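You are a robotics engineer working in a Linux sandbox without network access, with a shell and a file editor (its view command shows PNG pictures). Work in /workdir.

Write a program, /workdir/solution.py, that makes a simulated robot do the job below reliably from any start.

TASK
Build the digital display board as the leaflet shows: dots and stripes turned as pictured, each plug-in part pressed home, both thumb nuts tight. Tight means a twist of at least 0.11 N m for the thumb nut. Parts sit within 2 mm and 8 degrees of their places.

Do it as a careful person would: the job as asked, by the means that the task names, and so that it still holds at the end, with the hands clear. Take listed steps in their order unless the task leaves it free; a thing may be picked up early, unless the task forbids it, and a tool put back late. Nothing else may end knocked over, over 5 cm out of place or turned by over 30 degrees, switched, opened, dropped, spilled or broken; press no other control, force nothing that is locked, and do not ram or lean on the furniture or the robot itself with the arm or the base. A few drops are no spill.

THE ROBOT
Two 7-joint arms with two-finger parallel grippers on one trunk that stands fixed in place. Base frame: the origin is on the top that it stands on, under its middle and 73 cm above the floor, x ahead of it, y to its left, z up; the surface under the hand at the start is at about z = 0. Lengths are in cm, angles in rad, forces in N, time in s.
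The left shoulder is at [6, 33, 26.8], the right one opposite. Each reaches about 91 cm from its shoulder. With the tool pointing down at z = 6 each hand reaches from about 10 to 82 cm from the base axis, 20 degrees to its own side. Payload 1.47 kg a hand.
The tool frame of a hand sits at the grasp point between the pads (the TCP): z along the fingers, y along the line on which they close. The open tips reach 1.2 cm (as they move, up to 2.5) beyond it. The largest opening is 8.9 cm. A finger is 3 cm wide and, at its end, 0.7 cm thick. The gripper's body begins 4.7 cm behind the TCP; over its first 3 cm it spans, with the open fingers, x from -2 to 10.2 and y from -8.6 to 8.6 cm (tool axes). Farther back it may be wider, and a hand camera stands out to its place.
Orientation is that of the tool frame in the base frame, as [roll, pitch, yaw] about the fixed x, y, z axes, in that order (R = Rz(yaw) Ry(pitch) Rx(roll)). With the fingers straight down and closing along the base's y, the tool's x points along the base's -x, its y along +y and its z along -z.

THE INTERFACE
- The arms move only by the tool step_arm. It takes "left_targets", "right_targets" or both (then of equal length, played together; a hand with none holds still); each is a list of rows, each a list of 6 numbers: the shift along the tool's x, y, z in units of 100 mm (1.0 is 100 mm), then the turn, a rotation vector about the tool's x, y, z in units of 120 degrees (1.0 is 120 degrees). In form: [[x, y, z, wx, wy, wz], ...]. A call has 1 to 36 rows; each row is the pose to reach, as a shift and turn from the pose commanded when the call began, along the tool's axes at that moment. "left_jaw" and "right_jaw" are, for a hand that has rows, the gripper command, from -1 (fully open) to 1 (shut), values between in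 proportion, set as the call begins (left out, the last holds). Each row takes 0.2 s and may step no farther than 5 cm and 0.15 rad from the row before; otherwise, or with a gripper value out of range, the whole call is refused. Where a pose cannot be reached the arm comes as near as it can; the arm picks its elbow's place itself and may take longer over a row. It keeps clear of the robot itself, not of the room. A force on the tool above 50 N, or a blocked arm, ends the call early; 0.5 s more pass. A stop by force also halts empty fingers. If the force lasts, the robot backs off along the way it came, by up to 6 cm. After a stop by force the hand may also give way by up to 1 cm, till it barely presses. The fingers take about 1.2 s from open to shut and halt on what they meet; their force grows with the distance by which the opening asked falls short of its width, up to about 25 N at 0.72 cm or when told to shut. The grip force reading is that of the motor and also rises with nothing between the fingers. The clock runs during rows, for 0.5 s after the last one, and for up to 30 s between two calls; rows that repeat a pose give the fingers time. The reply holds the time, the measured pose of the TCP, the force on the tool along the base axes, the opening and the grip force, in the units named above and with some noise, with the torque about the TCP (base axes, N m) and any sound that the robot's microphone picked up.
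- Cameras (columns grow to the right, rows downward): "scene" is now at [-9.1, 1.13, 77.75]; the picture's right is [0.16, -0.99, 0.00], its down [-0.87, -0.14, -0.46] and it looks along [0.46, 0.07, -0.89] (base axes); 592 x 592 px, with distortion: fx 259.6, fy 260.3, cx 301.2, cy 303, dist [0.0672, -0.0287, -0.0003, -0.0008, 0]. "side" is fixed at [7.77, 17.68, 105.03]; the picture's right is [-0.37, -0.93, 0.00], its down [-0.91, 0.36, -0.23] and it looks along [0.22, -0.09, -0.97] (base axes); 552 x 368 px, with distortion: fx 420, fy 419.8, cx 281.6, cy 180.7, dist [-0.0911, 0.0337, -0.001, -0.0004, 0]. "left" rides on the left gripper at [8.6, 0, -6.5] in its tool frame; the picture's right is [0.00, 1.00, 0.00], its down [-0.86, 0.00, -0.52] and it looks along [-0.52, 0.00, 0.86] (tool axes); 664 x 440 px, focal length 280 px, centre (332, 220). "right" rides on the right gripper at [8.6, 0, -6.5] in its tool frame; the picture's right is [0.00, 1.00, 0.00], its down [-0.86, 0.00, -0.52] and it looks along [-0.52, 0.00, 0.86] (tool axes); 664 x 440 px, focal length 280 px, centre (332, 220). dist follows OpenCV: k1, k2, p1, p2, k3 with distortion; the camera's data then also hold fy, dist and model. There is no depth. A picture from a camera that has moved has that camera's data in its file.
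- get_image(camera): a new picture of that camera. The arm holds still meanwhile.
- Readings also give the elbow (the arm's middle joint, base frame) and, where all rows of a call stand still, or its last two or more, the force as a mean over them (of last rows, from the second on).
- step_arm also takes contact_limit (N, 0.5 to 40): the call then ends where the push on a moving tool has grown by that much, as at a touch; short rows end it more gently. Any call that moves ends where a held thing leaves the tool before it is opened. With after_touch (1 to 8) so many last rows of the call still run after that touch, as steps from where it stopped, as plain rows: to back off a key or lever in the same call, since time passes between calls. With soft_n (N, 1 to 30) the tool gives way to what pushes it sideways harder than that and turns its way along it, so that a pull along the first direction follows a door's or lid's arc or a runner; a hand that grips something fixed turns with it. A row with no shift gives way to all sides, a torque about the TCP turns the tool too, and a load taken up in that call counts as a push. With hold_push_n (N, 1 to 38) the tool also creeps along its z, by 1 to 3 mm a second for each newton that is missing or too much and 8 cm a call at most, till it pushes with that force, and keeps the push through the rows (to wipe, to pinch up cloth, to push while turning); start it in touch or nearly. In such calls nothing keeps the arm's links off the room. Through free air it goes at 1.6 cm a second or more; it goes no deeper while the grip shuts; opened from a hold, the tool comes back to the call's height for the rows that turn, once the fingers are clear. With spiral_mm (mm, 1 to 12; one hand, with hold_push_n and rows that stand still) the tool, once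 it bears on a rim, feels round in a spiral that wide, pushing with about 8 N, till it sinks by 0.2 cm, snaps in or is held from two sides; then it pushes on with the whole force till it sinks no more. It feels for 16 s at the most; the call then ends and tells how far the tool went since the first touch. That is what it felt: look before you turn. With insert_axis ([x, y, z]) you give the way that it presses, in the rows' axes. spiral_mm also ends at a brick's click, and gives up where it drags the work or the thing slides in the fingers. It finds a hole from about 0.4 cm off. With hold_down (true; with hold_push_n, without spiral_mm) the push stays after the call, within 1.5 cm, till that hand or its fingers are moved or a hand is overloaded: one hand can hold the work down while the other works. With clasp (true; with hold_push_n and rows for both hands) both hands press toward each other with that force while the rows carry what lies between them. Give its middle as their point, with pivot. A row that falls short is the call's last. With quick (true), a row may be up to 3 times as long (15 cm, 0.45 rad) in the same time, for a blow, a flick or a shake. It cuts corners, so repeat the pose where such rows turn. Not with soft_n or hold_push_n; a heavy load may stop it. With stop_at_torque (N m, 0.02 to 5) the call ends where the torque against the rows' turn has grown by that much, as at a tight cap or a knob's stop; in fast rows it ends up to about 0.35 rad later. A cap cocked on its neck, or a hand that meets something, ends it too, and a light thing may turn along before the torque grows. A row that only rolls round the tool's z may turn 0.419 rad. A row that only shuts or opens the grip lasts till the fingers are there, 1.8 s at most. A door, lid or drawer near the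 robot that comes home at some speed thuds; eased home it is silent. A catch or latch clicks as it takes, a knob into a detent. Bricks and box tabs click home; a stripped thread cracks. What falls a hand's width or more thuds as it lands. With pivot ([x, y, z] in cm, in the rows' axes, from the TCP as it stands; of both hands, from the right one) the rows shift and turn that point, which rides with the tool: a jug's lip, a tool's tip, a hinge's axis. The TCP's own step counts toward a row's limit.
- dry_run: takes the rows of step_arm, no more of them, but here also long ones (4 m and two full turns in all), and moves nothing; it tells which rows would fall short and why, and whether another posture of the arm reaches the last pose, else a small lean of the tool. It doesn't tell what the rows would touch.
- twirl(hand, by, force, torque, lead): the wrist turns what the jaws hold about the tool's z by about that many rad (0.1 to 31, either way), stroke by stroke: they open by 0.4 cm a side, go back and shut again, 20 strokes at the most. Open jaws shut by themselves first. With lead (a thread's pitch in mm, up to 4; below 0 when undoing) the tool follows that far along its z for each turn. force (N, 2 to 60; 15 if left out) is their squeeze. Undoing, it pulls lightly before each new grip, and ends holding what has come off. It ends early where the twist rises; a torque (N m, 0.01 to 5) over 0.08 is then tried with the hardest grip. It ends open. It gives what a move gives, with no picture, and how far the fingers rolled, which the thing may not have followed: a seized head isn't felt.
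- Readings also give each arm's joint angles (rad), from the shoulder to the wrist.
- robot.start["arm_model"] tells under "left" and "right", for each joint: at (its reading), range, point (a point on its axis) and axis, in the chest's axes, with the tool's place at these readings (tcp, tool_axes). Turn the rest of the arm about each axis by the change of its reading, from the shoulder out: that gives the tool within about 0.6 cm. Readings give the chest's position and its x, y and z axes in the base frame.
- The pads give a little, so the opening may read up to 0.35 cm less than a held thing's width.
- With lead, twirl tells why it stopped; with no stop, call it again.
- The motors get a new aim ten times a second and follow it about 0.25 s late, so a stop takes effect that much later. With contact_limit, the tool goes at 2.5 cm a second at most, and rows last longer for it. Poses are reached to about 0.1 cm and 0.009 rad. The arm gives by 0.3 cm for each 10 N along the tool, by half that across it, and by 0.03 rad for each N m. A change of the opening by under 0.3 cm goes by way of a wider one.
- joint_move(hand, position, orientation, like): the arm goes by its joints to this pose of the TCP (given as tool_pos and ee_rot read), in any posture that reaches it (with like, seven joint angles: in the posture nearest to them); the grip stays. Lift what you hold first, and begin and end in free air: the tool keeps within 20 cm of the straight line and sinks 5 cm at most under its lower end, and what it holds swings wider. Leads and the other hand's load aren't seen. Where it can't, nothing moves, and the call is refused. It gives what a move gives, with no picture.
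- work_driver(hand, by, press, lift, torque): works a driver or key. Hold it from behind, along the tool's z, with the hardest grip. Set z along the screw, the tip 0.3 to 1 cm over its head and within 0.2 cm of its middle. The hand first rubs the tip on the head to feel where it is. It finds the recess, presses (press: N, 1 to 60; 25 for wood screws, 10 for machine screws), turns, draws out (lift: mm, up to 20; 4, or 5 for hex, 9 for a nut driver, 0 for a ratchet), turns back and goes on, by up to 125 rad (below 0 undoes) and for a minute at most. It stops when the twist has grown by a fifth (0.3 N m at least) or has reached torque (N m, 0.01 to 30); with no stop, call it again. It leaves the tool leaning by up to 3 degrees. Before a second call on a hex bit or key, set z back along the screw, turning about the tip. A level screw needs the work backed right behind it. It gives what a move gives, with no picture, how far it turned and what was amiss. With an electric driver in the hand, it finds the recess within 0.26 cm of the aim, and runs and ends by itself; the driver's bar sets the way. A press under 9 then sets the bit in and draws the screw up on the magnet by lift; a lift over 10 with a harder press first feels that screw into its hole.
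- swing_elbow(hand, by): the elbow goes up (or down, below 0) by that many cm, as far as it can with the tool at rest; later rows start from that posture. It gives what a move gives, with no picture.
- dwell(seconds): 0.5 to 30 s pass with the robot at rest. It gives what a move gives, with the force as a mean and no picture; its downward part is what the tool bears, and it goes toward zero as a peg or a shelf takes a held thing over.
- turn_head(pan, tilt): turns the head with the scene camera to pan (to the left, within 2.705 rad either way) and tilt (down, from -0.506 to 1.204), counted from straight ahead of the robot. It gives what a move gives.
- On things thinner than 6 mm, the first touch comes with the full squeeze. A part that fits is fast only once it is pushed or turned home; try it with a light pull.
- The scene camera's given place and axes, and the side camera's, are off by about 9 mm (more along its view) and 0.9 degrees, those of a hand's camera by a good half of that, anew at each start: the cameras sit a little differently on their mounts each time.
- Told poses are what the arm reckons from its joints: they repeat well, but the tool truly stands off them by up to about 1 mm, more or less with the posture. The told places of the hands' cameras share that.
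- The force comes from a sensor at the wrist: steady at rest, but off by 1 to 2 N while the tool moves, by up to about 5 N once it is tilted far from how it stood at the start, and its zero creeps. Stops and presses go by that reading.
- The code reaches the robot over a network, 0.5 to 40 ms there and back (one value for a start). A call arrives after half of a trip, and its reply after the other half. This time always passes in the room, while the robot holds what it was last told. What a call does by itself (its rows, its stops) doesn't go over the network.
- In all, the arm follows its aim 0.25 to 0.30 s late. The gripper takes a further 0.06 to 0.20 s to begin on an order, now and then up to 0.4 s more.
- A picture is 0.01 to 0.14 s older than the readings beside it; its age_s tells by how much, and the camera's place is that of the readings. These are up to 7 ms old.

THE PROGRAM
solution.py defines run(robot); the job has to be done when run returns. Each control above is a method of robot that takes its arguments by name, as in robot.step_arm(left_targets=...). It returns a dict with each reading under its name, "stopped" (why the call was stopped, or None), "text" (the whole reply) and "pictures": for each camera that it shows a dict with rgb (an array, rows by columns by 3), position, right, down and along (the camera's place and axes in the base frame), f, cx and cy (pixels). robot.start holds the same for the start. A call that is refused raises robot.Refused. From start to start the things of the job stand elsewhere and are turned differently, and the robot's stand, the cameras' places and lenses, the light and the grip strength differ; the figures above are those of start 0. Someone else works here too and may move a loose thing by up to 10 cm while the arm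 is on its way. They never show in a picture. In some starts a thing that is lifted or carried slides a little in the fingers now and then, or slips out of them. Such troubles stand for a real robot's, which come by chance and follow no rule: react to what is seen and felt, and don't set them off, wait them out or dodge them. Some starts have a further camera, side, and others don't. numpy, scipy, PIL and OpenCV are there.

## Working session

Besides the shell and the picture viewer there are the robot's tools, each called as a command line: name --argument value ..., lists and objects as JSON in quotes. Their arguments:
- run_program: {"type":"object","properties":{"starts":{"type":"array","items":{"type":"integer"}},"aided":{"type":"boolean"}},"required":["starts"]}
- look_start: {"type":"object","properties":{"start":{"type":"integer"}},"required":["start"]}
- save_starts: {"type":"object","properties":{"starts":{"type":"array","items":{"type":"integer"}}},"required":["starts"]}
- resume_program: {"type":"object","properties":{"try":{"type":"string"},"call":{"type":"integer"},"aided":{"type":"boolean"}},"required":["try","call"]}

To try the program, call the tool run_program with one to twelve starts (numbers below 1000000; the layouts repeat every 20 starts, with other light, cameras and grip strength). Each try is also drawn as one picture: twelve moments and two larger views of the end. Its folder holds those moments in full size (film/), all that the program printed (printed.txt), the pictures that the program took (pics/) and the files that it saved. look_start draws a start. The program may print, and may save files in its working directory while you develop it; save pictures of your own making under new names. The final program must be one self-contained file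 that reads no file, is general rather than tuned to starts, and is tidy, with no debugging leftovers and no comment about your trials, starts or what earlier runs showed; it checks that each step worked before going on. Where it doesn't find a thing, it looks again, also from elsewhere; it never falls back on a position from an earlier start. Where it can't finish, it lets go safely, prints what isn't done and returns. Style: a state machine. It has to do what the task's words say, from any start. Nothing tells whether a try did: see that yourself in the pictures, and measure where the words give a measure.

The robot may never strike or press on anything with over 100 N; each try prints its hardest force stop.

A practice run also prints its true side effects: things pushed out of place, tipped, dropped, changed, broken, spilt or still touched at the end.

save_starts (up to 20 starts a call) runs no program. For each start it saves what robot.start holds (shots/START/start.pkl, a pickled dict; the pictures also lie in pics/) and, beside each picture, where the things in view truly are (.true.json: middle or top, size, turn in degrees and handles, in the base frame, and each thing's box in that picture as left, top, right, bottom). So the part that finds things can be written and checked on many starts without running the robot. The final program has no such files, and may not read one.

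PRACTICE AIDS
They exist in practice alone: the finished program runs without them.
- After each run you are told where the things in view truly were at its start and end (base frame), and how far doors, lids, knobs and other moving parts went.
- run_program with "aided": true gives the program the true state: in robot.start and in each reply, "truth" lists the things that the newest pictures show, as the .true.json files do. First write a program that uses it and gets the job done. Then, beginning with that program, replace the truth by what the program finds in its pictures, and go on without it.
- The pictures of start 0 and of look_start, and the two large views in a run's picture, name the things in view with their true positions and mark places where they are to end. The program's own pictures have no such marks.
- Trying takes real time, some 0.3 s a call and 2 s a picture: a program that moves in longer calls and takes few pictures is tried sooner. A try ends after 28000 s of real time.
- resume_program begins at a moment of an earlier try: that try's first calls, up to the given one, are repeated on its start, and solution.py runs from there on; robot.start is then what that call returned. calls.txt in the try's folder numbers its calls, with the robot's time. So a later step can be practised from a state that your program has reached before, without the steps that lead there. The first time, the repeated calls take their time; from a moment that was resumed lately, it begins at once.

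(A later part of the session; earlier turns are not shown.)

```bash
cd /workdir && cat src/g_arm.py
```

```text
# ----------------------------------------------------------------------------
# Moving the arms
# ----------------------------------------------------------------------------

TALLEST, CRUISE_HEIGHT = 4.9, 8.5
ROOM_MARGIN, HAND_MARGIN = 1.2, 0.5
JOINT_STRETCH = 0.7  # over a longer stretch the robot may choose a posture of its own
CAMERA_PLACE, CAMERA_TILT = np.array([8.6, 0, -6.4]), 31.2


class Trouble(Exception):
    """A step did not work; the state machine decides how to go on."""


class NoWay(Trouble):
    """An arm can't get to where it should be."""


class Slipped(Trouble):
    """A part has left the fingers."""

    def __init__(self, arm):
        super().__init__("the part slipped out of the fingers")
        self.place = arm.pose[:3, 3]


def between(a, b, shift_step, turn_step, long_way=False):
    """Poses from a (left out) to b, evenly spaced. The turn about the vertical may go the long way round."""
    turn = b[:3, :3] @ a[:3, :3].T
    spin = np.arctan2(turn[1, 0] - turn[0, 1], turn[0, 0] + turn[1, 1])
    tip = rotvec(rot(Z, -np.degrees(spin)) @ turn)
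    if long_way:
        spin -= np.copysign(2 * np.pi, spin)
    shift = b[:3, 3] - a[:3, 3]
    n = int(max(np.linalg.norm(shift) / shift_step, np.hypot(spin, np.linalg.norm(tip)) / turn_step)) + 1
    return [pose(a[:3, 3] + t * shift, rot(Z, np.degrees(t * spin)) @ twist(np.r_[0, 0, 0, t * tip])[:3, :3] @ a[:3, :3])
            for t in np.arange(1, n + 1) / n]


def through(poses, shift_step=3.5, turn_step=0.135):
    return [T for a, b in zip(poses, poses[1:]) for T in between(a, b, shift_step, turn_step)]


def hand_gap(room, poses):
    """The least gap between the room and the hand at any of the poses."""
    poses = np.reshape(poses, (-1, 4, 4))
    return (room.distance(HAND_BALLS[:, :3] @ poses[:, :3, :3].transpose(0, 2, 1) + poses[:, None, :3, 3]) - HAND_BALLS[:, 3]).min()


def lowest(T, balls=HAND_BALLS):
    return (apply(T, balls[:, :3])[:, 2] - balls[:, 3]).min()


def way_up(room, T, height=CRUISE_HEIGHT):
    """Poses from T to one where the whole hand is above that height; near a post they also lead away from it."""
    rise = max(0.0, height - lowest(T))
    apart = min(T[:3, 3] * [1, 1, 0] - POSTS, key=np.linalg.norm)
    for away in (0, 3, 6, 9):
        way = [T, shifted(T, min(rise, 2.5) * Z), shifted(T, rise * Z + away * unit(apart))]
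        if np.linalg.norm(apart) > 22 or hand_gap(room, through(way, 1.0)) > min(2 * HAND_MARGIN, hand_gap(room, way[:2]) - 0.1):
            return way if away else way[::2]
    return way


def looking(point, distance, side, lean, off=0.0):
    """The tool pose whose camera sees the point from that distance, `off` degrees from its axis away from the fingers."""
    R = downward(side, lean)
    ray = R @ rot(Y, off - CAMERA_TILT) @ Z
    return pose(np.asarray(point) - distance * ray - R @ CAMERA_PLACE, R)


class Arm:
    def __init__(self, rig, name):
        self.rig, self.name = rig, name
        self.chain = Chain(rig.reading["arm_model"][name], np.array(rig.reading["chest position"]))
        self.camera = Camera(rig.reading["pictures"][name], self.pose)
        self.aim = self.pose
        self.held, self.held_width = None, 0.0
        self.parked, self.out, self.unreached = None, True, []

    def _read(self, key):
        return np.array(self.rig.reading[f"{self.name}_{key}"], float)

    pose = property(lambda self: pose(self._read("tool_pos"), Rotation.from_euler("xyz", self._read("ee_rot")).as_matrix()))
    joints = property(lambda self: self._read("joint angles"))
    opening = property(lambda self: float(self._read("opening")))
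    force = property(lambda self: self._read("ft_force"))
    torque = property(lambda self: self._read("ft_torque"))
    other = property(lambda self: self.rig.arms["right" if self.name == "left" else "left"])

    def look(self):
        """A view from the hand's camera. The arm rests in free air then, so later moves count from where it truly stands."""
        self.aim = self.pose
        picture = self.rig.robot.get_image(camera=self.name)["pictures"][self.name]
        return View(picture, self.camera, self.pose, self.opening, self.balls_in_sight(), self.held)

    def holds(self, width):
        return width - min(0.35, 0.6 * width) < self.opening < width + 0.15

    def _check_grip(self):
        if self.held and not self.holds(self.held_width):
            raise Slipped(self)

    def balls_in_sight(self):
        """Spheres (x, y, z, radius) round what the camera may see of the arms."""
        centres, radii = self.spheres(self.joints)
        others, _ = self.other.spheres(self.other.joints)
        return np.vstack([np.c_[centres[0], radii][:-len(HAND_BALLS) - 4], np.c_[others[0], radii + 1.5]])

    # -- plain moves

    def follow(self, poses, width=None, rest=0, **options):
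        """Go through the poses, one to a row. Tells why the robot stopped, if it did."""
        poses, self.out = list(poses) + [poses[-1]] * rest, True
        if width is not None:
            options[f"{self.name}_jaw"] = float(np.clip(1 - 2 * width / FULL_OPENING, -1, 1))
        while poses:
            rows = []
            for T in poses[:36]:
                step = inv(self.aim) @ T
                turn = rotvec(step[:3, :3])
                if rows and np.linalg.norm(turn) > 2.9:
                    break
                rows.append([float(v) for v in np.r_[step[:3, 3] / 10, turn / np.radians(120)]])
            reply = self.rig.call("step_arm", **{f"{self.name}_targets": rows}, **options)
            stopped = reply["stopped"] or ("it fell short" if "out of reach" in reply["text"] else None)
            if stopped and "line" in stopped:
                line = through([self.aim, self.aim, *poses[:len(rows)]], 0.02)
                self.aim = min(line, key=lambda T: np.linalg.norm(T[:3, 3] - self._read("tool_pos")))
            else:
                self.aim = self.pose if stopped else poses[len(rows) - 1]
            poses = poses[len(rows):]
            self._check_grip()
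            if stopped:
                return stopped
        return None

    def glide(self, *poses, step=3.5, **options):
        return self.follow(through([self.aim, *poses], step), **options)

    def stay(self, rows=1, **options):
        return self.follow([self.aim] * rows, **options)

    # -- moves that keep clear of the room

    def spheres(self, q):
        centres, radii = self.chain.spheres(q)
        tools = self.chain.tool_at(q)
        hand = np.einsum("nab,kb->nka", tools[:, :3, :3], HAND_BALLS[:, :3]) + tools[:, None, :3, 3]
        return np.concatenate([centres, hand], 1), np.r_[radii, HAND_BALLS[:, 3]]

    def clearance(self, q):
        """The least gap, at each posture, to the room, the arm's own upper part and the other arm as it will stand by then."""
        centres, radii = self.spheres(q)
        gaps = self.rig.room.distance(centres) - radii
        links = slice(2, -len(HAND_BALLS))
        gap = np.minimum(gaps[:, links].min(1), gaps[:, links.stop:].min(1) + ROOM_MARGIN - HAND_MARGIN)
        gap = np.minimum(gap, self.rig.relief.under_balls(centres[:, links], radii[links]).min(1) + 0.5)
        hand = len(radii) - len(HAND_BALLS) - 4
        own = np.linalg.norm(centres[:, hand:, None] - centres[:, None, :5], axis=-1) - radii[hand:, None] - radii[:5]
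        gap = np.minimum(gap, own.min((1, 2)) + 1.5)
        other = self.other
        leaving = other is self.rig.busy and other.parked is not None and not other.held
        others, other_radii = other.spheres(other.parked if leaving else other.joints)
        apart = cdist(centres.reshape(-1, 3), others[0]).reshape(len(centres), len(radii), -1) - radii[:, None] - other_radii
        return np.minimum(gap, apart.min((1, 2)))

    def headroom(self, T, width=None):
        """How far the hand at T, with what it holds, is above anything that may stand on the table."""
        tips = [(x, y, fingertip(w)) for w in (self.opening, self.opening if width is None else width)
                for x in (-1.6, 1.6) for y in (-w / 2 - 0.7, w / 2 + 0.7)]
        if self.held:
            tips += list(apply(self.held[1], self.held[0].shape.corners))
        return min(apply(T, tips)[:, 2].min(), lowest(T, HAND_BALLS[:-HAND_TIPS])) - TALLEST

    def track(self, q, poses):
        """The postures (n x rows x 7) that the arm takes along the poses from the postures q, and which get through."""
        q = np.atleast_2d(q)
        path, good = [], np.ones(len(q), bool)
        for T in poses:
            after, reached = self.chain.solve(np.tile(T, (len(q), 1, 1)), q, rounds=8)
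            good &= reached & (self.chain.slack(after) > 0.02) & (np.abs(after - q).max(1) < 0.8)
            path.append(after)
            q = after
            if not good.any():
                break
        return np.stack(path, 1), good

    def strain(self, q, poses):
        """How awkward it is to go through the poses from each of the postures q; infinite where it can't be done."""
        path, good = self.track(q, poses)
        if not good.any():
            return np.full(len(good), np.inf)
        gap = self.clearance(path.reshape(-1, 7)).reshape(len(path), -1).min(1)
        slack = self.chain.slack(path).min(1)
        cost = (np.abs(path[:, -1, 2]) + 0.8 * np.abs(path[:, -1, 4]) + np.maximum(0, 5 - gap)
                + 8 * np.maximum(0, 0.2 - slack))
        return np.where(good & (gap > ROOM_MARGIN), cost, np.inf)

    def best_postures(self, poses):
        """Postures above the first pose from which all the poses are reached, the easiest first, and their strain."""
        way = way_up(self.rig.room, poses[0])
        q = self.chain.postures(poses[0]) if hand_gap(self.rig.room, poses) > HAND_MARGIN else np.zeros((0, 7))
        if len(q):
            path, good = self.track(q, through(way))
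            q = path[good, -1]
        if not len(q):
            return q, np.zeros(0)
        cost = self.strain(q, way[-1:] + through([*way[::-1], *poses[1:]]))
        order = [i for i in np.argsort(cost) if np.isfinite(cost[i])]
        return q[order], cost[order]

    def reach_cost(self, *poses):
        for T, other in product(self.unreached, poses):
            apart = difference(T, other)
            if np.linalg.norm(apart[:2]) < 2 and abs(apart[2]) < 6 and np.linalg.norm(apart[3:]) < 0.3:
                return np.inf
        cost = self.best_postures(poses)[1]
        return cost[0] if len(cost) else np.inf

    def _safe(self, path):
        """Whether a path of postures keeps its distance, or at least comes no closer than it starts."""
        gap = self.clearance(np.vstack([self.joints, path]))
        return gap.min() > min(ROOM_MARGIN, gap[0] - 0.15)

    def _go(self, poses, **options):
        stopped = self.follow(poses, **options)
        if stopped or np.linalg.norm(self.pose[:3, 3] - poses[-1][:3, 3]) > 0.6:
            self.unreached.append(poses[-1])
            raise Trouble(f"the {self.name} arm did not get through: {stopped or 'it fell short'}")

    def rise(self):
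        way = way_up(self.rig.room, self.pose)
        if way[-1][2, 3] > self.pose[2, 3] + 0.3:
            self._go(through(way))

    def travel(self, target, then=(), width=None):
        """Go to the target, in a posture from which the poses `then` can be reached; over the top unless the straight way is free."""
        postures, costs = self.best_postures([target, *then])
        up, down = way_up(self.rig.room, self.pose), way_up(self.rig.room, target)[::-1]
        routes = [through(up) + between(up[-1], down[0], 3.5, 0.135, way) + through(down) for way in (False, True)]
        if min(self.headroom(T, width) for T in through([self.pose, self.pose, target], 1.5, 0.1)) > -0.15:
            routes.insert(0, through([self.pose, target]))
        for route in routes:
            path, good = self.track(self.joints, route)
            if good[0] and self._safe(path[0]):
                cost = self.strain(path[:, -1], [target] + through([target, *then]))[0]
                if cost < (costs[0] + 1.2 if len(costs) else np.inf):
                    return self._go(route, width=width, rest=1)
        if len(postures):
            self.rise()
        if not any(self._swing(q) for q in postures[:4]):
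            self.unreached += [target, *then]
            raise NoWay(f"the {self.name} arm finds no free way to {target[:3, 3].round(1)}")
        return self._go(through([self.pose, *down]), width=width, rest=1)

    def approach(self, target, then=(), width=None):
        """Go to a pose among the things on the table; the last stretch is slow and ends at a touch."""
        way = way_up(self.rig.room, target, lowest(target) - self.headroom(target, width))[::-1]
        self.travel(way[0], [*way[1:], *then], width)
        if way[0][2, 3] > target[2, 3] + 0.02:
            self._go(through(way, 0.5), contact_limit=6, rest=1)

    def travel_to_any(self, ways, width=None):
        """Go to the first pose of the handiest of the ways, each a list of poses, and give that way."""
        turns = [np.linalg.norm(rotvec((inv(self.aim) @ way[0])[:3, :3])) for way in ways]
        costs = np.array([self.reach_cost(*way) for way in ways]) + turns
        for i in np.argsort(costs)[:min(4, np.isfinite(costs).sum())]:
            try:
                self.travel(ways[i][0], ways[i][1:], width)
                return ways[i]
            except NoWay:
                pass
        raise NoWay(f"the {self.name} arm reaches none of the places that it should go to")

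    def park(self, places):
        """Get out of the other arm's way, in the same posture each time."""
        self.rise()
        if self.parked is None or not self._swing(self.parked):
            self.travel_to_any([[T] for T in places])
            self.parked = self.joints
        self.out = False

    def _swing(self, goal):
        """Change to a posture by the joints, straight or by way of a raised one."""
        start = self.joints
        middle = (start + goal) / 2
        raised = middle - [0, 0.3, 0, 0.1, 0, 0, 0]
        ahead = np.r_[self.chain.postures(pose(self.chain.shoulder + [30, -0.15 * self.chain.shoulder[1], -3], downward(0)))[0, :6], middle[6]]
        for stops in ([goal], [raised, goal], [ahead, goal]):
            path = np.vstack([np.linspace(a, b, 30) for a, b in zip([start] + stops, stops)])
            centres, radii = self.spheres(path)
            if self._safe(path) and (centres[:, :, 2] - radii).min() > CRUISE_HEIGHT - 2.5:
                try:
                    for a, b in zip([start] + stops, stops):
                        for q in np.linspace(a, b, 2 + int(np.abs(b - a)[:6].max() / JOINT_STRETCH))[1:]:
                            self._joint_move(q)
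                    return True
                except self.rig.robot.Refused:
                    start = self.joints
        return False

    def _joint_move(self, q):
        T, self.out = self.chain.tool_at(q)[0], True
        reply = self.rig.call("joint_move", hand=self.name, position=T[:3, 3].tolist(), like=q.tolist(),
                              orientation=Rotation.from_matrix(T[:3, :3]).as_euler("xyz").tolist())
        self.aim = self.pose if reply["stopped"] else T
        self._check_grip()
        if reply["stopped"] or np.abs(self.joints - q).max() > JOINT_STRETCH:
            raise Trouble(f"the {self.name} arm did not take its posture: {reply['stopped']}")


class Rig:
    """The robot with its latest readings, and the room as far as it is known."""

    def __init__(self, robot):
        self.robot, self.reading = robot, robot.start
        self.room = self.relief = self.busy = None
        self.snaps = 0
        self.arms = {name: Arm(self, name) for name in ("left", "right")}

    def call(self, control, **arguments):
        self.reading = getattr(self.robot, control)(**arguments)
        self.snaps += bool(re.search(r"heard:.*snap", self.reading["text"]))
        return self.reading
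```

```bash
cd /workdir && cat src/j_grasp.py src/k_hand.py
```

```text
# ----------------------------------------------------------------------------
# Choosing how to hold a part
# ----------------------------------------------------------------------------

WIDE_GAP, TIGHT_GAP = 0.45, 0.22
REGRASP, FAIR_COST, MOST_COST = 3.0, 7.5, 12.0
BARE = Relief([])


def finger_points(width, gap):
    """Points over the room that the fingers take up while they shut on a width from a gap on each side."""
    back = np.array([0.2, 0.55, 0.9, 1.3, 1.8, 2.4, 3.0])
    plate = [(x, 0) for x in np.linspace(-1.4, 1.4, 11)] + [(x, z) for x in (-1.58, 1.58) for z in back]
    rib = [(x, z) for x in (-0.8, 0, 0.8) for z in (1.1, 1.9, 2.8)]
    link = [(x, z) for x in (-2, 0, 2) for z in (4.0, 5.2)]
    layers = [(plate, y) for y in np.linspace(0.04, gap + 0.62, 4)] + [(rib, gap + 1), (rib, gap + 1.32), (link, 0.3), (link, gap + 1.6)]
    return np.float32([(x, side * (width / 2 + y), fingertip(width) - z) for outline, y in layers for x, z in outline for side in (-1, 1)])


def way_out(T):
    """The direction nearest to straight up in which open fingers at T slide off what is between them."""
    return unit(Z - T[2, 1] * T[:3, 1])


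def awkwardness(R):
    """What it costs to work with the tool's axes so (... x 3 x 3); infinite if the hand would lie on the table."""
    lean, tilt = np.degrees(np.arctan2(R[..., 2, 0], -R[..., 2, 2])), np.degrees(np.arcsin(np.abs(R[..., 2, 1]).clip(0, 1)))
    cost = np.where(lean > 0, lean / 62, lean / 36) ** 2 + (tilt / 22) ** 2
    return np.where((lean > -39) & (lean < 72) & (tilt < 46), cost, np.inf)


def crowding(R, places, width, gap, relief, room=None):
    """What it costs that the hand comes near things, with the tool's axes R and the TCP at each of the places."""
    places = np.float32(places)
    cost = np.full(len(places), np.inf)
    balls = HAND_BALLS[:-HAND_TIPS]
    if room and hand_gap(room, pose(places.mean(0), R)) < 0:
        return cost
    fingers = finger_points(width, gap) @ np.float32(R.T)
    lowest = fingers[np.argsort(fingers[:, 2])[:100:6]]
    if abs(R[2, 1]) > 0.1:
        fingers = np.vstack([fingers] + [fingers[::3] + np.float32(lift * way_out(R)) for lift in (0.6, 1.5)])
    left = np.flatnonzero(places[:, 2] + lowest[0, 2] > 0)
    for points in (lowest, fingers):
        points = places[left, None] + points
        cells = relief.cells(points)
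        tops = relief.over(cells, 0.1)
        clear = (points[..., 2] - tops).min(1)
        free_of = (points[..., 2] - tops - 0.07 * (tops > 0)).min(1) > 0
        left, points, cells, clear = (values[free_of] for values in (left, points, cells, clear))
    near = sum(weight * ((points[..., 2] - relief.over(cells, margin)).min(1) < 0) for margin, weight in ((0.2, 1.0), (0.3, 0.6), (0.5, 0.3)))
    body = relief.under_balls(places[left, None] + balls[:, :3] @ R.T, balls[:, 3]).min(1)
    cost[left] = np.where(body > 0.25, near + 4 * np.maximum(0, 0.2 - clear) + 0.8 * np.maximum(0, 1.3 - body), np.inf)
    return cost


class Grip:
    """One way of turning the hand to a part, with all the places for the pads on it that hold it."""

    def __init__(self, kind, closing, approach, width, face, area):
        self.width = width
        self.axes = np.array([np.cross(closing, approach), closing, approach]).T
        aside, deep = np.stack(np.meshgrid(np.arange(-2.2, 2.21, 0.2), np.arange(-1.5, 2.3, 0.1))).reshape(2, -1, 1)
        inside, behind = 1.48 - np.abs(face @ self.axes[:, 0] - aside), deep - 0.12 - face @ approach
        covered = (inside > 0) & (behind > 0) & (inside + behind > 0.15)
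        held = area * covered.mean(1)
        keep = (held > min(0.1, 0.4 * area)) & (behind.min(1) < 0.7)
        covered, aside, deep, held = covered[keep] / covered[keep].sum(1, keepdims=True), aside[keep], deep[keep], held[keep]
        self.places = kind.middle + aside * self.axes[:, 0] + (deep - fingertip(width)) * approach
        self.patches = covered @ face
        self.spans = np.sqrt(np.maximum(covered @ np.sum(face ** 2, 1) - np.sum(self.patches ** 2, 1), 0)) + 0.12
        self.costs = 4 * np.exp(-held / min(0.45, 0.6 * area)) + 0.5 * np.exp(-held / 1.5) + 0.25 * np.abs(aside[:, 0])

    def tool(self, i):
        return pose(self.places[i], self.axes)

    def leverage(self, T):
        """What it costs that a push from above, with the part at T, turns it in the fingers."""
        return (np.linalg.norm(self.patches @ T[:2, :3].T, axis=1) / self.spans) ** 2


def grips_for(kind, roll):
    """All the ways to turn the hand to a part; those across a round one start from `roll` degrees."""
    def spots(half):
        n = max(3, min(round(half / 0.04), 24))
        return (np.arange(n) + 0.5) * 2 * half / n - half

    grips = []
    for turn in range(0, 360 // kind.spins, 15 if kind.round else 90):
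        R = rot(Z, turn + roll)
        width, breadth = np.abs(R[:2, :2].T) @ kind.size[:2] if not kind.round else (kind.size[0], 0.35)
        face = np.array([a * R[:, 1] + z * Z for a in ([0] if kind.round else spots(breadth / 2)) for z in spots(kind.half[2])])
        if width < FULL_OPENING - 2:
            grips += [(R[:, 0], rot(R[:, 0], lean) @ -Z, width, face, breadth * kind.size[2]) for lean in np.arange(0, 360, 7.5)]
    if kind.name == "cell":
        face = np.array([(x, y, 0) for x in spots(1) for y in spots(1) if x * x + y * y < 1])
        grips.append((Z, -Y, kind.size[2], face, np.pi))
    grips += [(-closing, *rest) for closing, *rest in grips if kind.spins == 2]
    if kind.name == "pane":
        return [grip for grip in grips if grip[1][2] < -0.999]
    return grips


def released(poses, cost=0.0):
    """Where a part may be let go so as to end at the poses, and what each of these costs."""
    drops = (0.03, 0.3, 0.6)
    return np.array([shifted(T, drop * Z) for drop in drops for T in poses]), cost + np.repeat([0, 0.9, 1.45], len(poses))


@dataclass
class Move:
    """An arm takes a part from one pose to another with the tool at `hold` in the part's frame."""

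    cost: float
    arm: Arm
    hold: np.ndarray
    width: float
    gap: float
    start: np.ndarray
    goal: np.ndarray
    seats: bool = False


class Planner:
    """Finds the next move for a loose part."""

    def __init__(self, rig, table, part, relief=None):
        self.rig, self.table, self.kind = rig, table, part.kind
        self.relief = relief or table.relief(without=[part])
        self.pose, self.roll = part.pose, 0.0
        if self.kind.round and abs(part.pose[2, 2]) < 0.97:
            self.roll = wrap(heading(part.pose[2, :2]) - 90, 15)
            if not self.kind.pins:
                self.pose, self.roll = part.pose @ self.kind.turned(rot(Z, self.roll)), 0.0
        self.starts = np.array([self.pose @ T for T in self.kind.same])
        self.ways = grips_for(self.kind, self.roll)
        self.axes = np.array([[np.cross(closing, approach), closing, approach] for closing, approach, *_ in self.ways]).transpose(0, 2, 1)
        self._grips = {}

    def grip(self, i):
        if i not in self._grips:
            self._grips[i] = Grip(self.kind, *self.ways[i])
        return self._grips[i]

    def _end(self, grip, poses, costs, relief, gaps, among):
        """For one end of a move: (pose, gap) of each way to stand there, and the costs of these for each place of the pads."""
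        ends = [(k, gap) for k in np.flatnonzero(costs < costs.min() + 1.5) for gap in gaps]
        rows = np.full((len(ends), len(among)), np.inf)
        for row, (k, gap) in zip(rows, ends):
            row[among] = costs[k] + (gap < gaps[0]) + crowding(poses[k][:3, :3] @ grip.axes, apply(poses[k], grip.places[among]), grip.width,
                                                               gap, relief, None if relief is BARE else self.rig.room)
        return [(poses[k], gap) for k, gap in ends], rows

    def best_move(self, starts, goals, extras=0.0, arms=(None,), limit=MOST_COST, reliefs=(None, None), pushed=False):
        """The cheapest move from one of the starts to one of the goals, or None. Without arms, reach is left out."""
        picks, puts = (awkwardness(np.array(poses)[None, :, :3, :3] @ self.axes[:, None]) for poses in (starts, goals))
        puts = puts + extras
        bounds = picks.min(1) + puts.min(1)
        best = None
        for i in np.argsort(bounds):
            if bounds[i] + 0.8 > limit:
                break
            grip = self.grip(i)
            among = grip.costs + bounds[i] < limit
            if not among.any():
                continue
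            first, first_costs = self._end(grip, starts, picks[i], reliefs[0] or self.relief, (WIDE_GAP, TIGHT_GAP), among)
            first_costs += grip.costs
            among = first_costs.min(0) + puts[i].min() < limit
            if not among.any():
                continue
            last, last_costs = self._end(grip, goals, puts[i], reliefs[1] or self.relief, (TIGHT_GAP,), among)
            last_costs += [grip.leverage(T) * (1 if pushed else 0.1) for T, _ in last]
            for arm in arms:
                move = self._reached(arm, grip, (first, last), (first_costs.copy(), last_costs.copy()), reliefs, limit)
                if move:
                    best, limit = move, move.cost - (0.5 if arm else 0.2)
        return best

    def _reached(self, arm, grip, ends, costs, reliefs, limit):
        """The cheapest move with this grip that the arm can make. Reach is worked out only where it may matter."""
        checked = set(), set()
        while True:
            total = costs[0].min(0) + costs[1].min(0) + (0.4 if arm and arm is not self.rig.busy else 0)
            j = total.argmin()
            if total[j] >= limit:
                return None
            rows = [cost[:, j].argmin() for cost in costs]
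            pending = [side for side in (0, 1) if arm and reliefs[side] is not BARE and rows[side] not in checked[side]]
            if not pending:
                (start, gap), (goal, _) = ends[0][rows[0]], ends[1][rows[1]]
                return Move(total[j], arm, grip.tool(j), grip.width, gap, start, goal)
            side = pending[0]
            T = ends[side][rows[side]][0]
            alike = [k for k, (other, _) in enumerate(ends[side]) if np.array_equal(other, T)]
            checked[side].update(alike)
            costs[side][alike] += 0.35 * max(0, arm.reach_cost(T @ grip.tool(j)) - 0.8)

    def seat_goals(self, seat):
        """The poses at which the part may be let go at its seat, and what each costs."""
        T = self.table.board @ seat.place
        lifts = [0] + [seat.drop] * bool(seat.drop)
        return [shifted(T, lift * Z) @ same for lift in lifts for same in self.kind.same], np.repeat(2.0 * (np.array(lifts) > 0), len(self.kind.same))

    def to_seat(self, seat, arms, limit=MOST_COST):
        move = self.best_move(self.starts, *self.seat_goals(seat), arms, limit, pushed=True)
        return move and replace(move, seats=True)

    def rests(self):
        """The firm ways to lie at the origin of a table: for each the poses that are alike, and what its wobble costs."""
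        rolls = self.kind.round and self.kind.pins
        for rest, firmness in zip(self.kind.rests, self.kind.firmness):
            if firmness > 0.2:
                turns = range(0, 360 // self.kind.spins, 15) if rolls and abs(rest[2, 2]) < 0.1 else [0]
                for turn in turns:
                    yield [rest @ self.kind.turned(rot(Z, turn - self.roll)) @ T for T in self.kind.same], 0.3 / firmness

    def prospects(self, seat):
        """For each firm rest on a bare table: the cost of all the moves from there to the seat, and the first of them."""
        rests = list(self.rests())
        moves = [self.best_move(poses, *self.seat_goals(seat), reliefs=(BARE, None), pushed=True) for poses, _ in rests]
        costs = [move.cost + wobble if move else np.inf for move, (_, wobble) in zip(moves, rests)]
        for _ in range(2 * (len(rests) < 20 and any(moves))):
            goals, extras = (np.concatenate(values) for values in zip(*[released(poses, cost) for (poses, _), cost in zip(rests, costs)]))
            for i, (poses, wobble) in enumerate(rests):
                move = self.best_move(poses, goals, extras, limit=min(costs[i] - REGRASP - wobble - 0.1, 3 * MOST_COST), reliefs=(BARE, BARE))
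                if move:
                    moves[i], costs[i] = move, move.cost + REGRASP + wobble
        return [(poses, cost, move) for (poses, _), cost, move in zip(rests, costs, moves) if move]

    def free_spots(self, count=4):
        """Bare places on the table with room for a hand, the roomiest and nearest first."""
        board = self.table.board[:3, 3]
        spots = PLAN[::3, ::3].reshape(-1, 3)
        spots = spots[(spots[:, 0] > 13) & (spots[:, 0] < board[0] + 12) & (np.abs(spots[:, 1] - board[1]) < 42)]
        room = sum(self.relief.at(spots, margin) == 0 for margin in (3, 4, 5, 7)) * (self.relief.at(spots, 3) == 0)
        worth = room + np.minimum(self.rig.room.distance(spots + 2 * Z), 16) / 3 - np.linalg.norm(spots - self.pose[:3, 3], axis=1) / 15
        worth[room == 0] = -np.inf
        chosen = []
        while len(chosen) < count and np.isfinite(worth.max()):
            chosen.append(spots[worth.argmax()])
            worth[np.linalg.norm(spots - chosen[-1], axis=1) < 9] = -np.inf
        return chosen

    def strain(self, T, width, arms, gap=WIDE_GAP):
        """What it costs the best of the arms to have its tool at T."""
        cost = awkwardness(T[:3, :3])
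        cost += crowding(T[:3, :3], [T[:3, 3]], width, gap, self.relief, self.rig.room)[0] if np.isfinite(cost) else 0
        return cost + 0.35 * min(arm.reach_cost(T) for arm in arms) if np.isfinite(cost) else np.inf

    def to_table(self, prospects, arms, limit=np.inf):
        """The best move to a bare spot, with the cost of the moves that follow it."""
        best = None
        for poses, later, following in sorted(prospects, key=lambda prospect: prospect[1]):
            first = self.best_move(self.starts, *released(poses), arms, min(MOST_COST, limit - REGRASP - later), (None, BARE))
            for spot in self.free_spots() if first else ():
                places = [pose(spot, rot(Z, turn)) for turn in range(0, 360, 30)]
                strains = [self.strain(T @ first.goal @ first.hold, first.width, [first.arm], TIGHT_GAP)
                           + (self.strain(T @ following.start @ following.hold, following.width, self.rig.arms.values()) if following else 0)
                           for T in places]
                if np.isfinite(min(strains)):
                    best = replace(first, cost=first.cost + REGRASP + later, goal=places[np.argmin(strains)] @ first.goal)
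                    limit = best.cost - 0.5
                    break
        return best

    def next_move(self, seat, arms, fair=FAIR_COST):
        """The move to the seat, or else one that turns or shifts the part first; None if there is neither."""
        direct = self.to_seat(seat, arms)
        if direct and direct.cost < fair:
            return direct
        return self.to_table(self.prospects(seat), arms, direct.cost + 2 if direct else np.inf) or direct

    def aside(self, arms):
        """A move that takes the part out of the way."""
        return self.to_table([(poses, wobble, None) for poses, wobble in self.rests()], arms)

    def carry_on(self, move, seat):
        """The move with a new goal that suits the way the part now sits in the hand, or None.

        The goal is the seat; without one, a bare spot or the place that the part came from.
        """
        if seat:
            goals, extras = self.seat_goals(seat)
        else:
            rests = [(T, wobble) for poses, wobble in self.rests() for T in poses] + [(self.kind.rests[0], 9)]
            rest = min(rests, key=lambda rest: rest[1] + awkwardness((rest[0] @ move.hold)[:3, :3]))[0]
            goals = [move.start] + [pose(spot, rot(Z, turn)) @ rest for spot in self.free_spots(2) for turn in range(0, 360, 45)]
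            extras = np.r_[-9 if self.kind.name in HOMES else 9, np.zeros(len(goals) - 1)]
        costs = [extra + self.strain(shifted(T @ move.hold, 0.15 * Z), move.width, [move.arm], TIGHT_GAP) for T, extra in zip(goals, extras)]
        return replace(move, goal=goals[np.argmin(costs)], seats=bool(seat)) if np.isfinite(min(costs)) else None

# ----------------------------------------------------------------------------
# What a hand does with a part
# ----------------------------------------------------------------------------

HOVER, GIVE = 2.2, 0.035  # how far above a part the hand checks its aim; how far the arm gives for each newton
FIRST_PUSH, HEAVIEST_PART = 9.0, 0.6


def viewpoints(arm, point, side, height, lean, slant, width):
    """Two tool poses whose camera sees a point from about that height, `slant` degrees off the vertical."""
    T = looking(point, (height - point[2]) / np.cos(np.radians(slant)), side, lean, CAMERA_TILT - lean - slant)
    T = shifted(T, max(0, -arm.headroom(T, width)) * Z)
    return [shifted(T, way * 4.5 * T[:3, 1]) for way in (1, -1)]


def look_at(arm, point, side=None, close=True, facing=()):
    """Two views of what lies round a point; if that can be done, slanted ones of faces with the headings `facing`, or else from `side`."""
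    styles = [(12.5, 0, 14), (14, 12, 0), (17, 25, -20)] if close else [(21, 22, 3), (21, 30, -25)]
    width = FULL_OPENING if close else 0
    trials = [(style, range(0, 360, 30)) for style in styles]
    if side is not None:
        trials.insert(0, (styles[0], [side]))
    if facing:
        trials.insert(0, ((12, -8, 38), [face + off for face in facing for off in range(-40, 41, 20)]))
    for style, sides in trials:
        pairs = [viewpoints(arm, point, side, *style, width) for side in sides]
        try:
            way = arm.travel_to_any([sorted(pair, key=lambda T: np.linalg.norm(T[:3, 3] - arm.aim[:3, 3])) for pair in pairs], width)
        except NoWay:
            continue
        first = arm.look()
        arm.travel(way[1])
        return [first, arm.look()]
    raise NoWay(f"the {arm.name} camera can't get a view of {point.round(0)}")


def sink(arm, start, depth, force):
    """Go straight down from a pose, slowly where things may meet, till the depth or the force is reached."""
    steps, step = [0.0], 0.08 if force > 6 else 0.06
    while steps[-1] < depth:
        steps.append(min(depth, steps[-1] + (0.25 if 0.9 < steps[-1] < depth - 1 else step)))
    arm.follow([shifted(start, -down * Z) for down in steps[1:]], contact_limit=force, rest=1)


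def feel_for_hole(arm, force):
    """With the part on a rim, let the hand feel round in a spiral and push on where it sinks."""
    if not arm.stay(2, hold_push_n=force, spiral_mm=4, insert_axis=(-arm.aim[2, :3]).tolist()):
        arm.glide(shifted(arm.aim, 1.2 * Z), rest=2)
        arm.aim = arm.pose


def lift_off(arm, height, unloaded):
    """Lift the held part a little. If something heavier hangs on to it, go back down and tell False."""
    low = arm.aim
    arm.glide(shifted(low, height * Z), step=0.3, rest=4)
    note("load", round(unloaded - arm.force[2], 2))
    if unloaded - arm.force[2] < HEAVIEST_PART:
        return True
    sink(arm, arm.aim, height, 4)
    return False


def let_go(arm, gap=TIGHT_GAP, rise=2.5):
    """Ease off, open the fingers a little and draw them back."""
    if np.linalg.norm(arm.pose[:3, 3] - arm.aim[:3, 3]) > 0.1:
        arm.follow([arm.pose])
    arm.held = None
    arm.stay(2, width=arm.opening + 2 * gap)
    arm.glide(shifted(arm.aim, 1.2 * way_out(arm.aim)), shifted(arm.aim, rise * way_out(arm.aim)), step=0.7, rest=1)


def show_foot(arm, hold, with_sides):
    """Hold a part out with its foot toward the other hand. Gives two views of it from end on, then those of its sides."""
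    toward, viewer = np.copysign(90, arm.chain.shoulder[1]), arm.other
    arm.travel_to_any([[pose([x, 0, 19], rot(X, -toward) @ rot(Z, spin)) @ hold] for x in (30, 36) for spin in range(0, 360, 45)])
    foot = (arm.pose @ inv(hold))[:3, 3]

    def eye(distance, aside, above, roll):
        T = looking(foot, distance, toward + aside, 99 - above, 22)
        return nudged(T, foot, np.r_[0, 0, 0, np.radians(roll) * unit(foot - apply(T, CAMERA_PLACE))])[0]

    for near in (7, 9, 11):
        ways = [[eye(distance, aside, 13, roll) for distance, aside in ((near + 5, 0), (near, -5), (near, 5))] for roll in (0, 45, -45)]
        with suppress(NoWay):
            way = viewer.travel_to_any(ways, FULL_OPENING)
            break
    else:
        raise NoWay("the other hand can't get a view of the pins")
    views = []
    for T in way[1:]:
        viewer.travel(T)
        views.append(viewer.look())
    for aside, above in ((30, 18), (0, 40), (-30, 18)) * with_sides:
        with suppress(NoWay):
            viewer.travel_to_any([[eye(near + 1.5, aside, above, roll)] for roll in (0, 45, -45)])
            views.append(viewer.look())
    viewer.travel(way[0])
    return views


def pin_tips(view, kind, T):
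    """From end on the pins are bright spots: by how many degrees and how far they are off the pose T, and how plain they are."""
    step, turns = 0.02, np.arange(-90, 90)
    grid = step * np.stack(np.meshgrid(*[np.arange(-55, 56)] * 2, [0]), -1)[:, :, 0]
    grey = cv2.remap(np.log(view.rgb.astype(np.float32) + 15).mean(2), view.project(apply(T, grid)).astype(np.float32), None, cv2.INTER_CUBIC)
    spots = cv2.morphologyEx(cv2.GaussianBlur(grey, (0, 0), 1.5), cv2.MORPH_TOPHAT, np.ones((11, 11), np.uint8))
    spots = np.maximum(cv2.GaussianBlur(spots, (0, 0), 1.2) - cv2.GaussianBlur(spots, (0, 0), 4), 0)
    fits = []
    for turn in turns:
        tips = [rot(Z, turn)[:2] @ pin.corners.mean(0) / step for pin in kind.pins]
        fits.append(np.prod([cv2.warpAffine(spots, np.c_[np.eye(2), -tip], spots.shape) for tip in tips], 0) ** (1 / len(tips)))
    fits = fits * np.exp(-np.sum(grid ** 2, 2))
    k, i, j = np.unravel_index(fits.argmax(), fits.shape)
    return turns[k], grid[i, j], fits[k, i, j]


def stripe_shows(views, kind, T, arm):
    """How much speaks for a capacitor's stripe being on the side where the pose T has it."""
    line = np.array([[-kind.half[0], y, z] for y in (-0.06, 0.06) for z in np.linspace(PIN + 0.15, PIN + 0.8 * kind.size[2], 8)])
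    line, base = apply(T, line), apply(T, [[0, y, PIN] for y in (-0.3, -0.2, 0.2, 0.3)])
    fingers, total = Shape(finger_solids(arm.opening)), 0.0
    for view in views:
        pale = np.log(view.smooth.min(2).ravel() + 15.0)
        paler = pale[view.offsets(view.project(line))] - np.median(pale[view.offsets(view.project(base))])
        facing = np.maximum(0, unit(view.eye[:3, 3] - line) @ -T[:3, 0] - 0.2)
        hidden = fingers.hides(apply(inv(arm.pose), line), apply(inv(arm.pose), view.eye[:3, 3]), 0.08)
        total += np.sum(facing * ~hidden * np.clip(paler - 0.5, -0.5, 0.5))
    return total


def turn_in_hand(views, kind, T, arm):
    """By how many degrees a round part that the arm holds is turned from the pose T; None if its pins don't show."""
    turns, shifts, plain = zip(*[pin_tips(view, kind, T) for view in views[:2]])
    note("pins", turns, np.round(shifts, 2).tolist(), np.round(plain, 2))
    apart = wrap(turns[1] - turns[0], 180)
    if max(plain) < 0.17 or (abs(apart) > 10 and max(plain) < 1.5 * min(plain)):
        return None
    turn = turns[np.argmax(plain)] if abs(apart) > 10 else turns[0] + apart / 2
    if kind.spins == 1:
        here, opposite = (stripe_shows(views, kind, T @ pose(shifts[np.argmax(plain)], rot(Z, turn + side)), arm) for side in (0, 180))
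        note("stripe", round(here, 1), round(opposite, 1))
        turn += 180 * (opposite > here + 0.5)
    return turn
```

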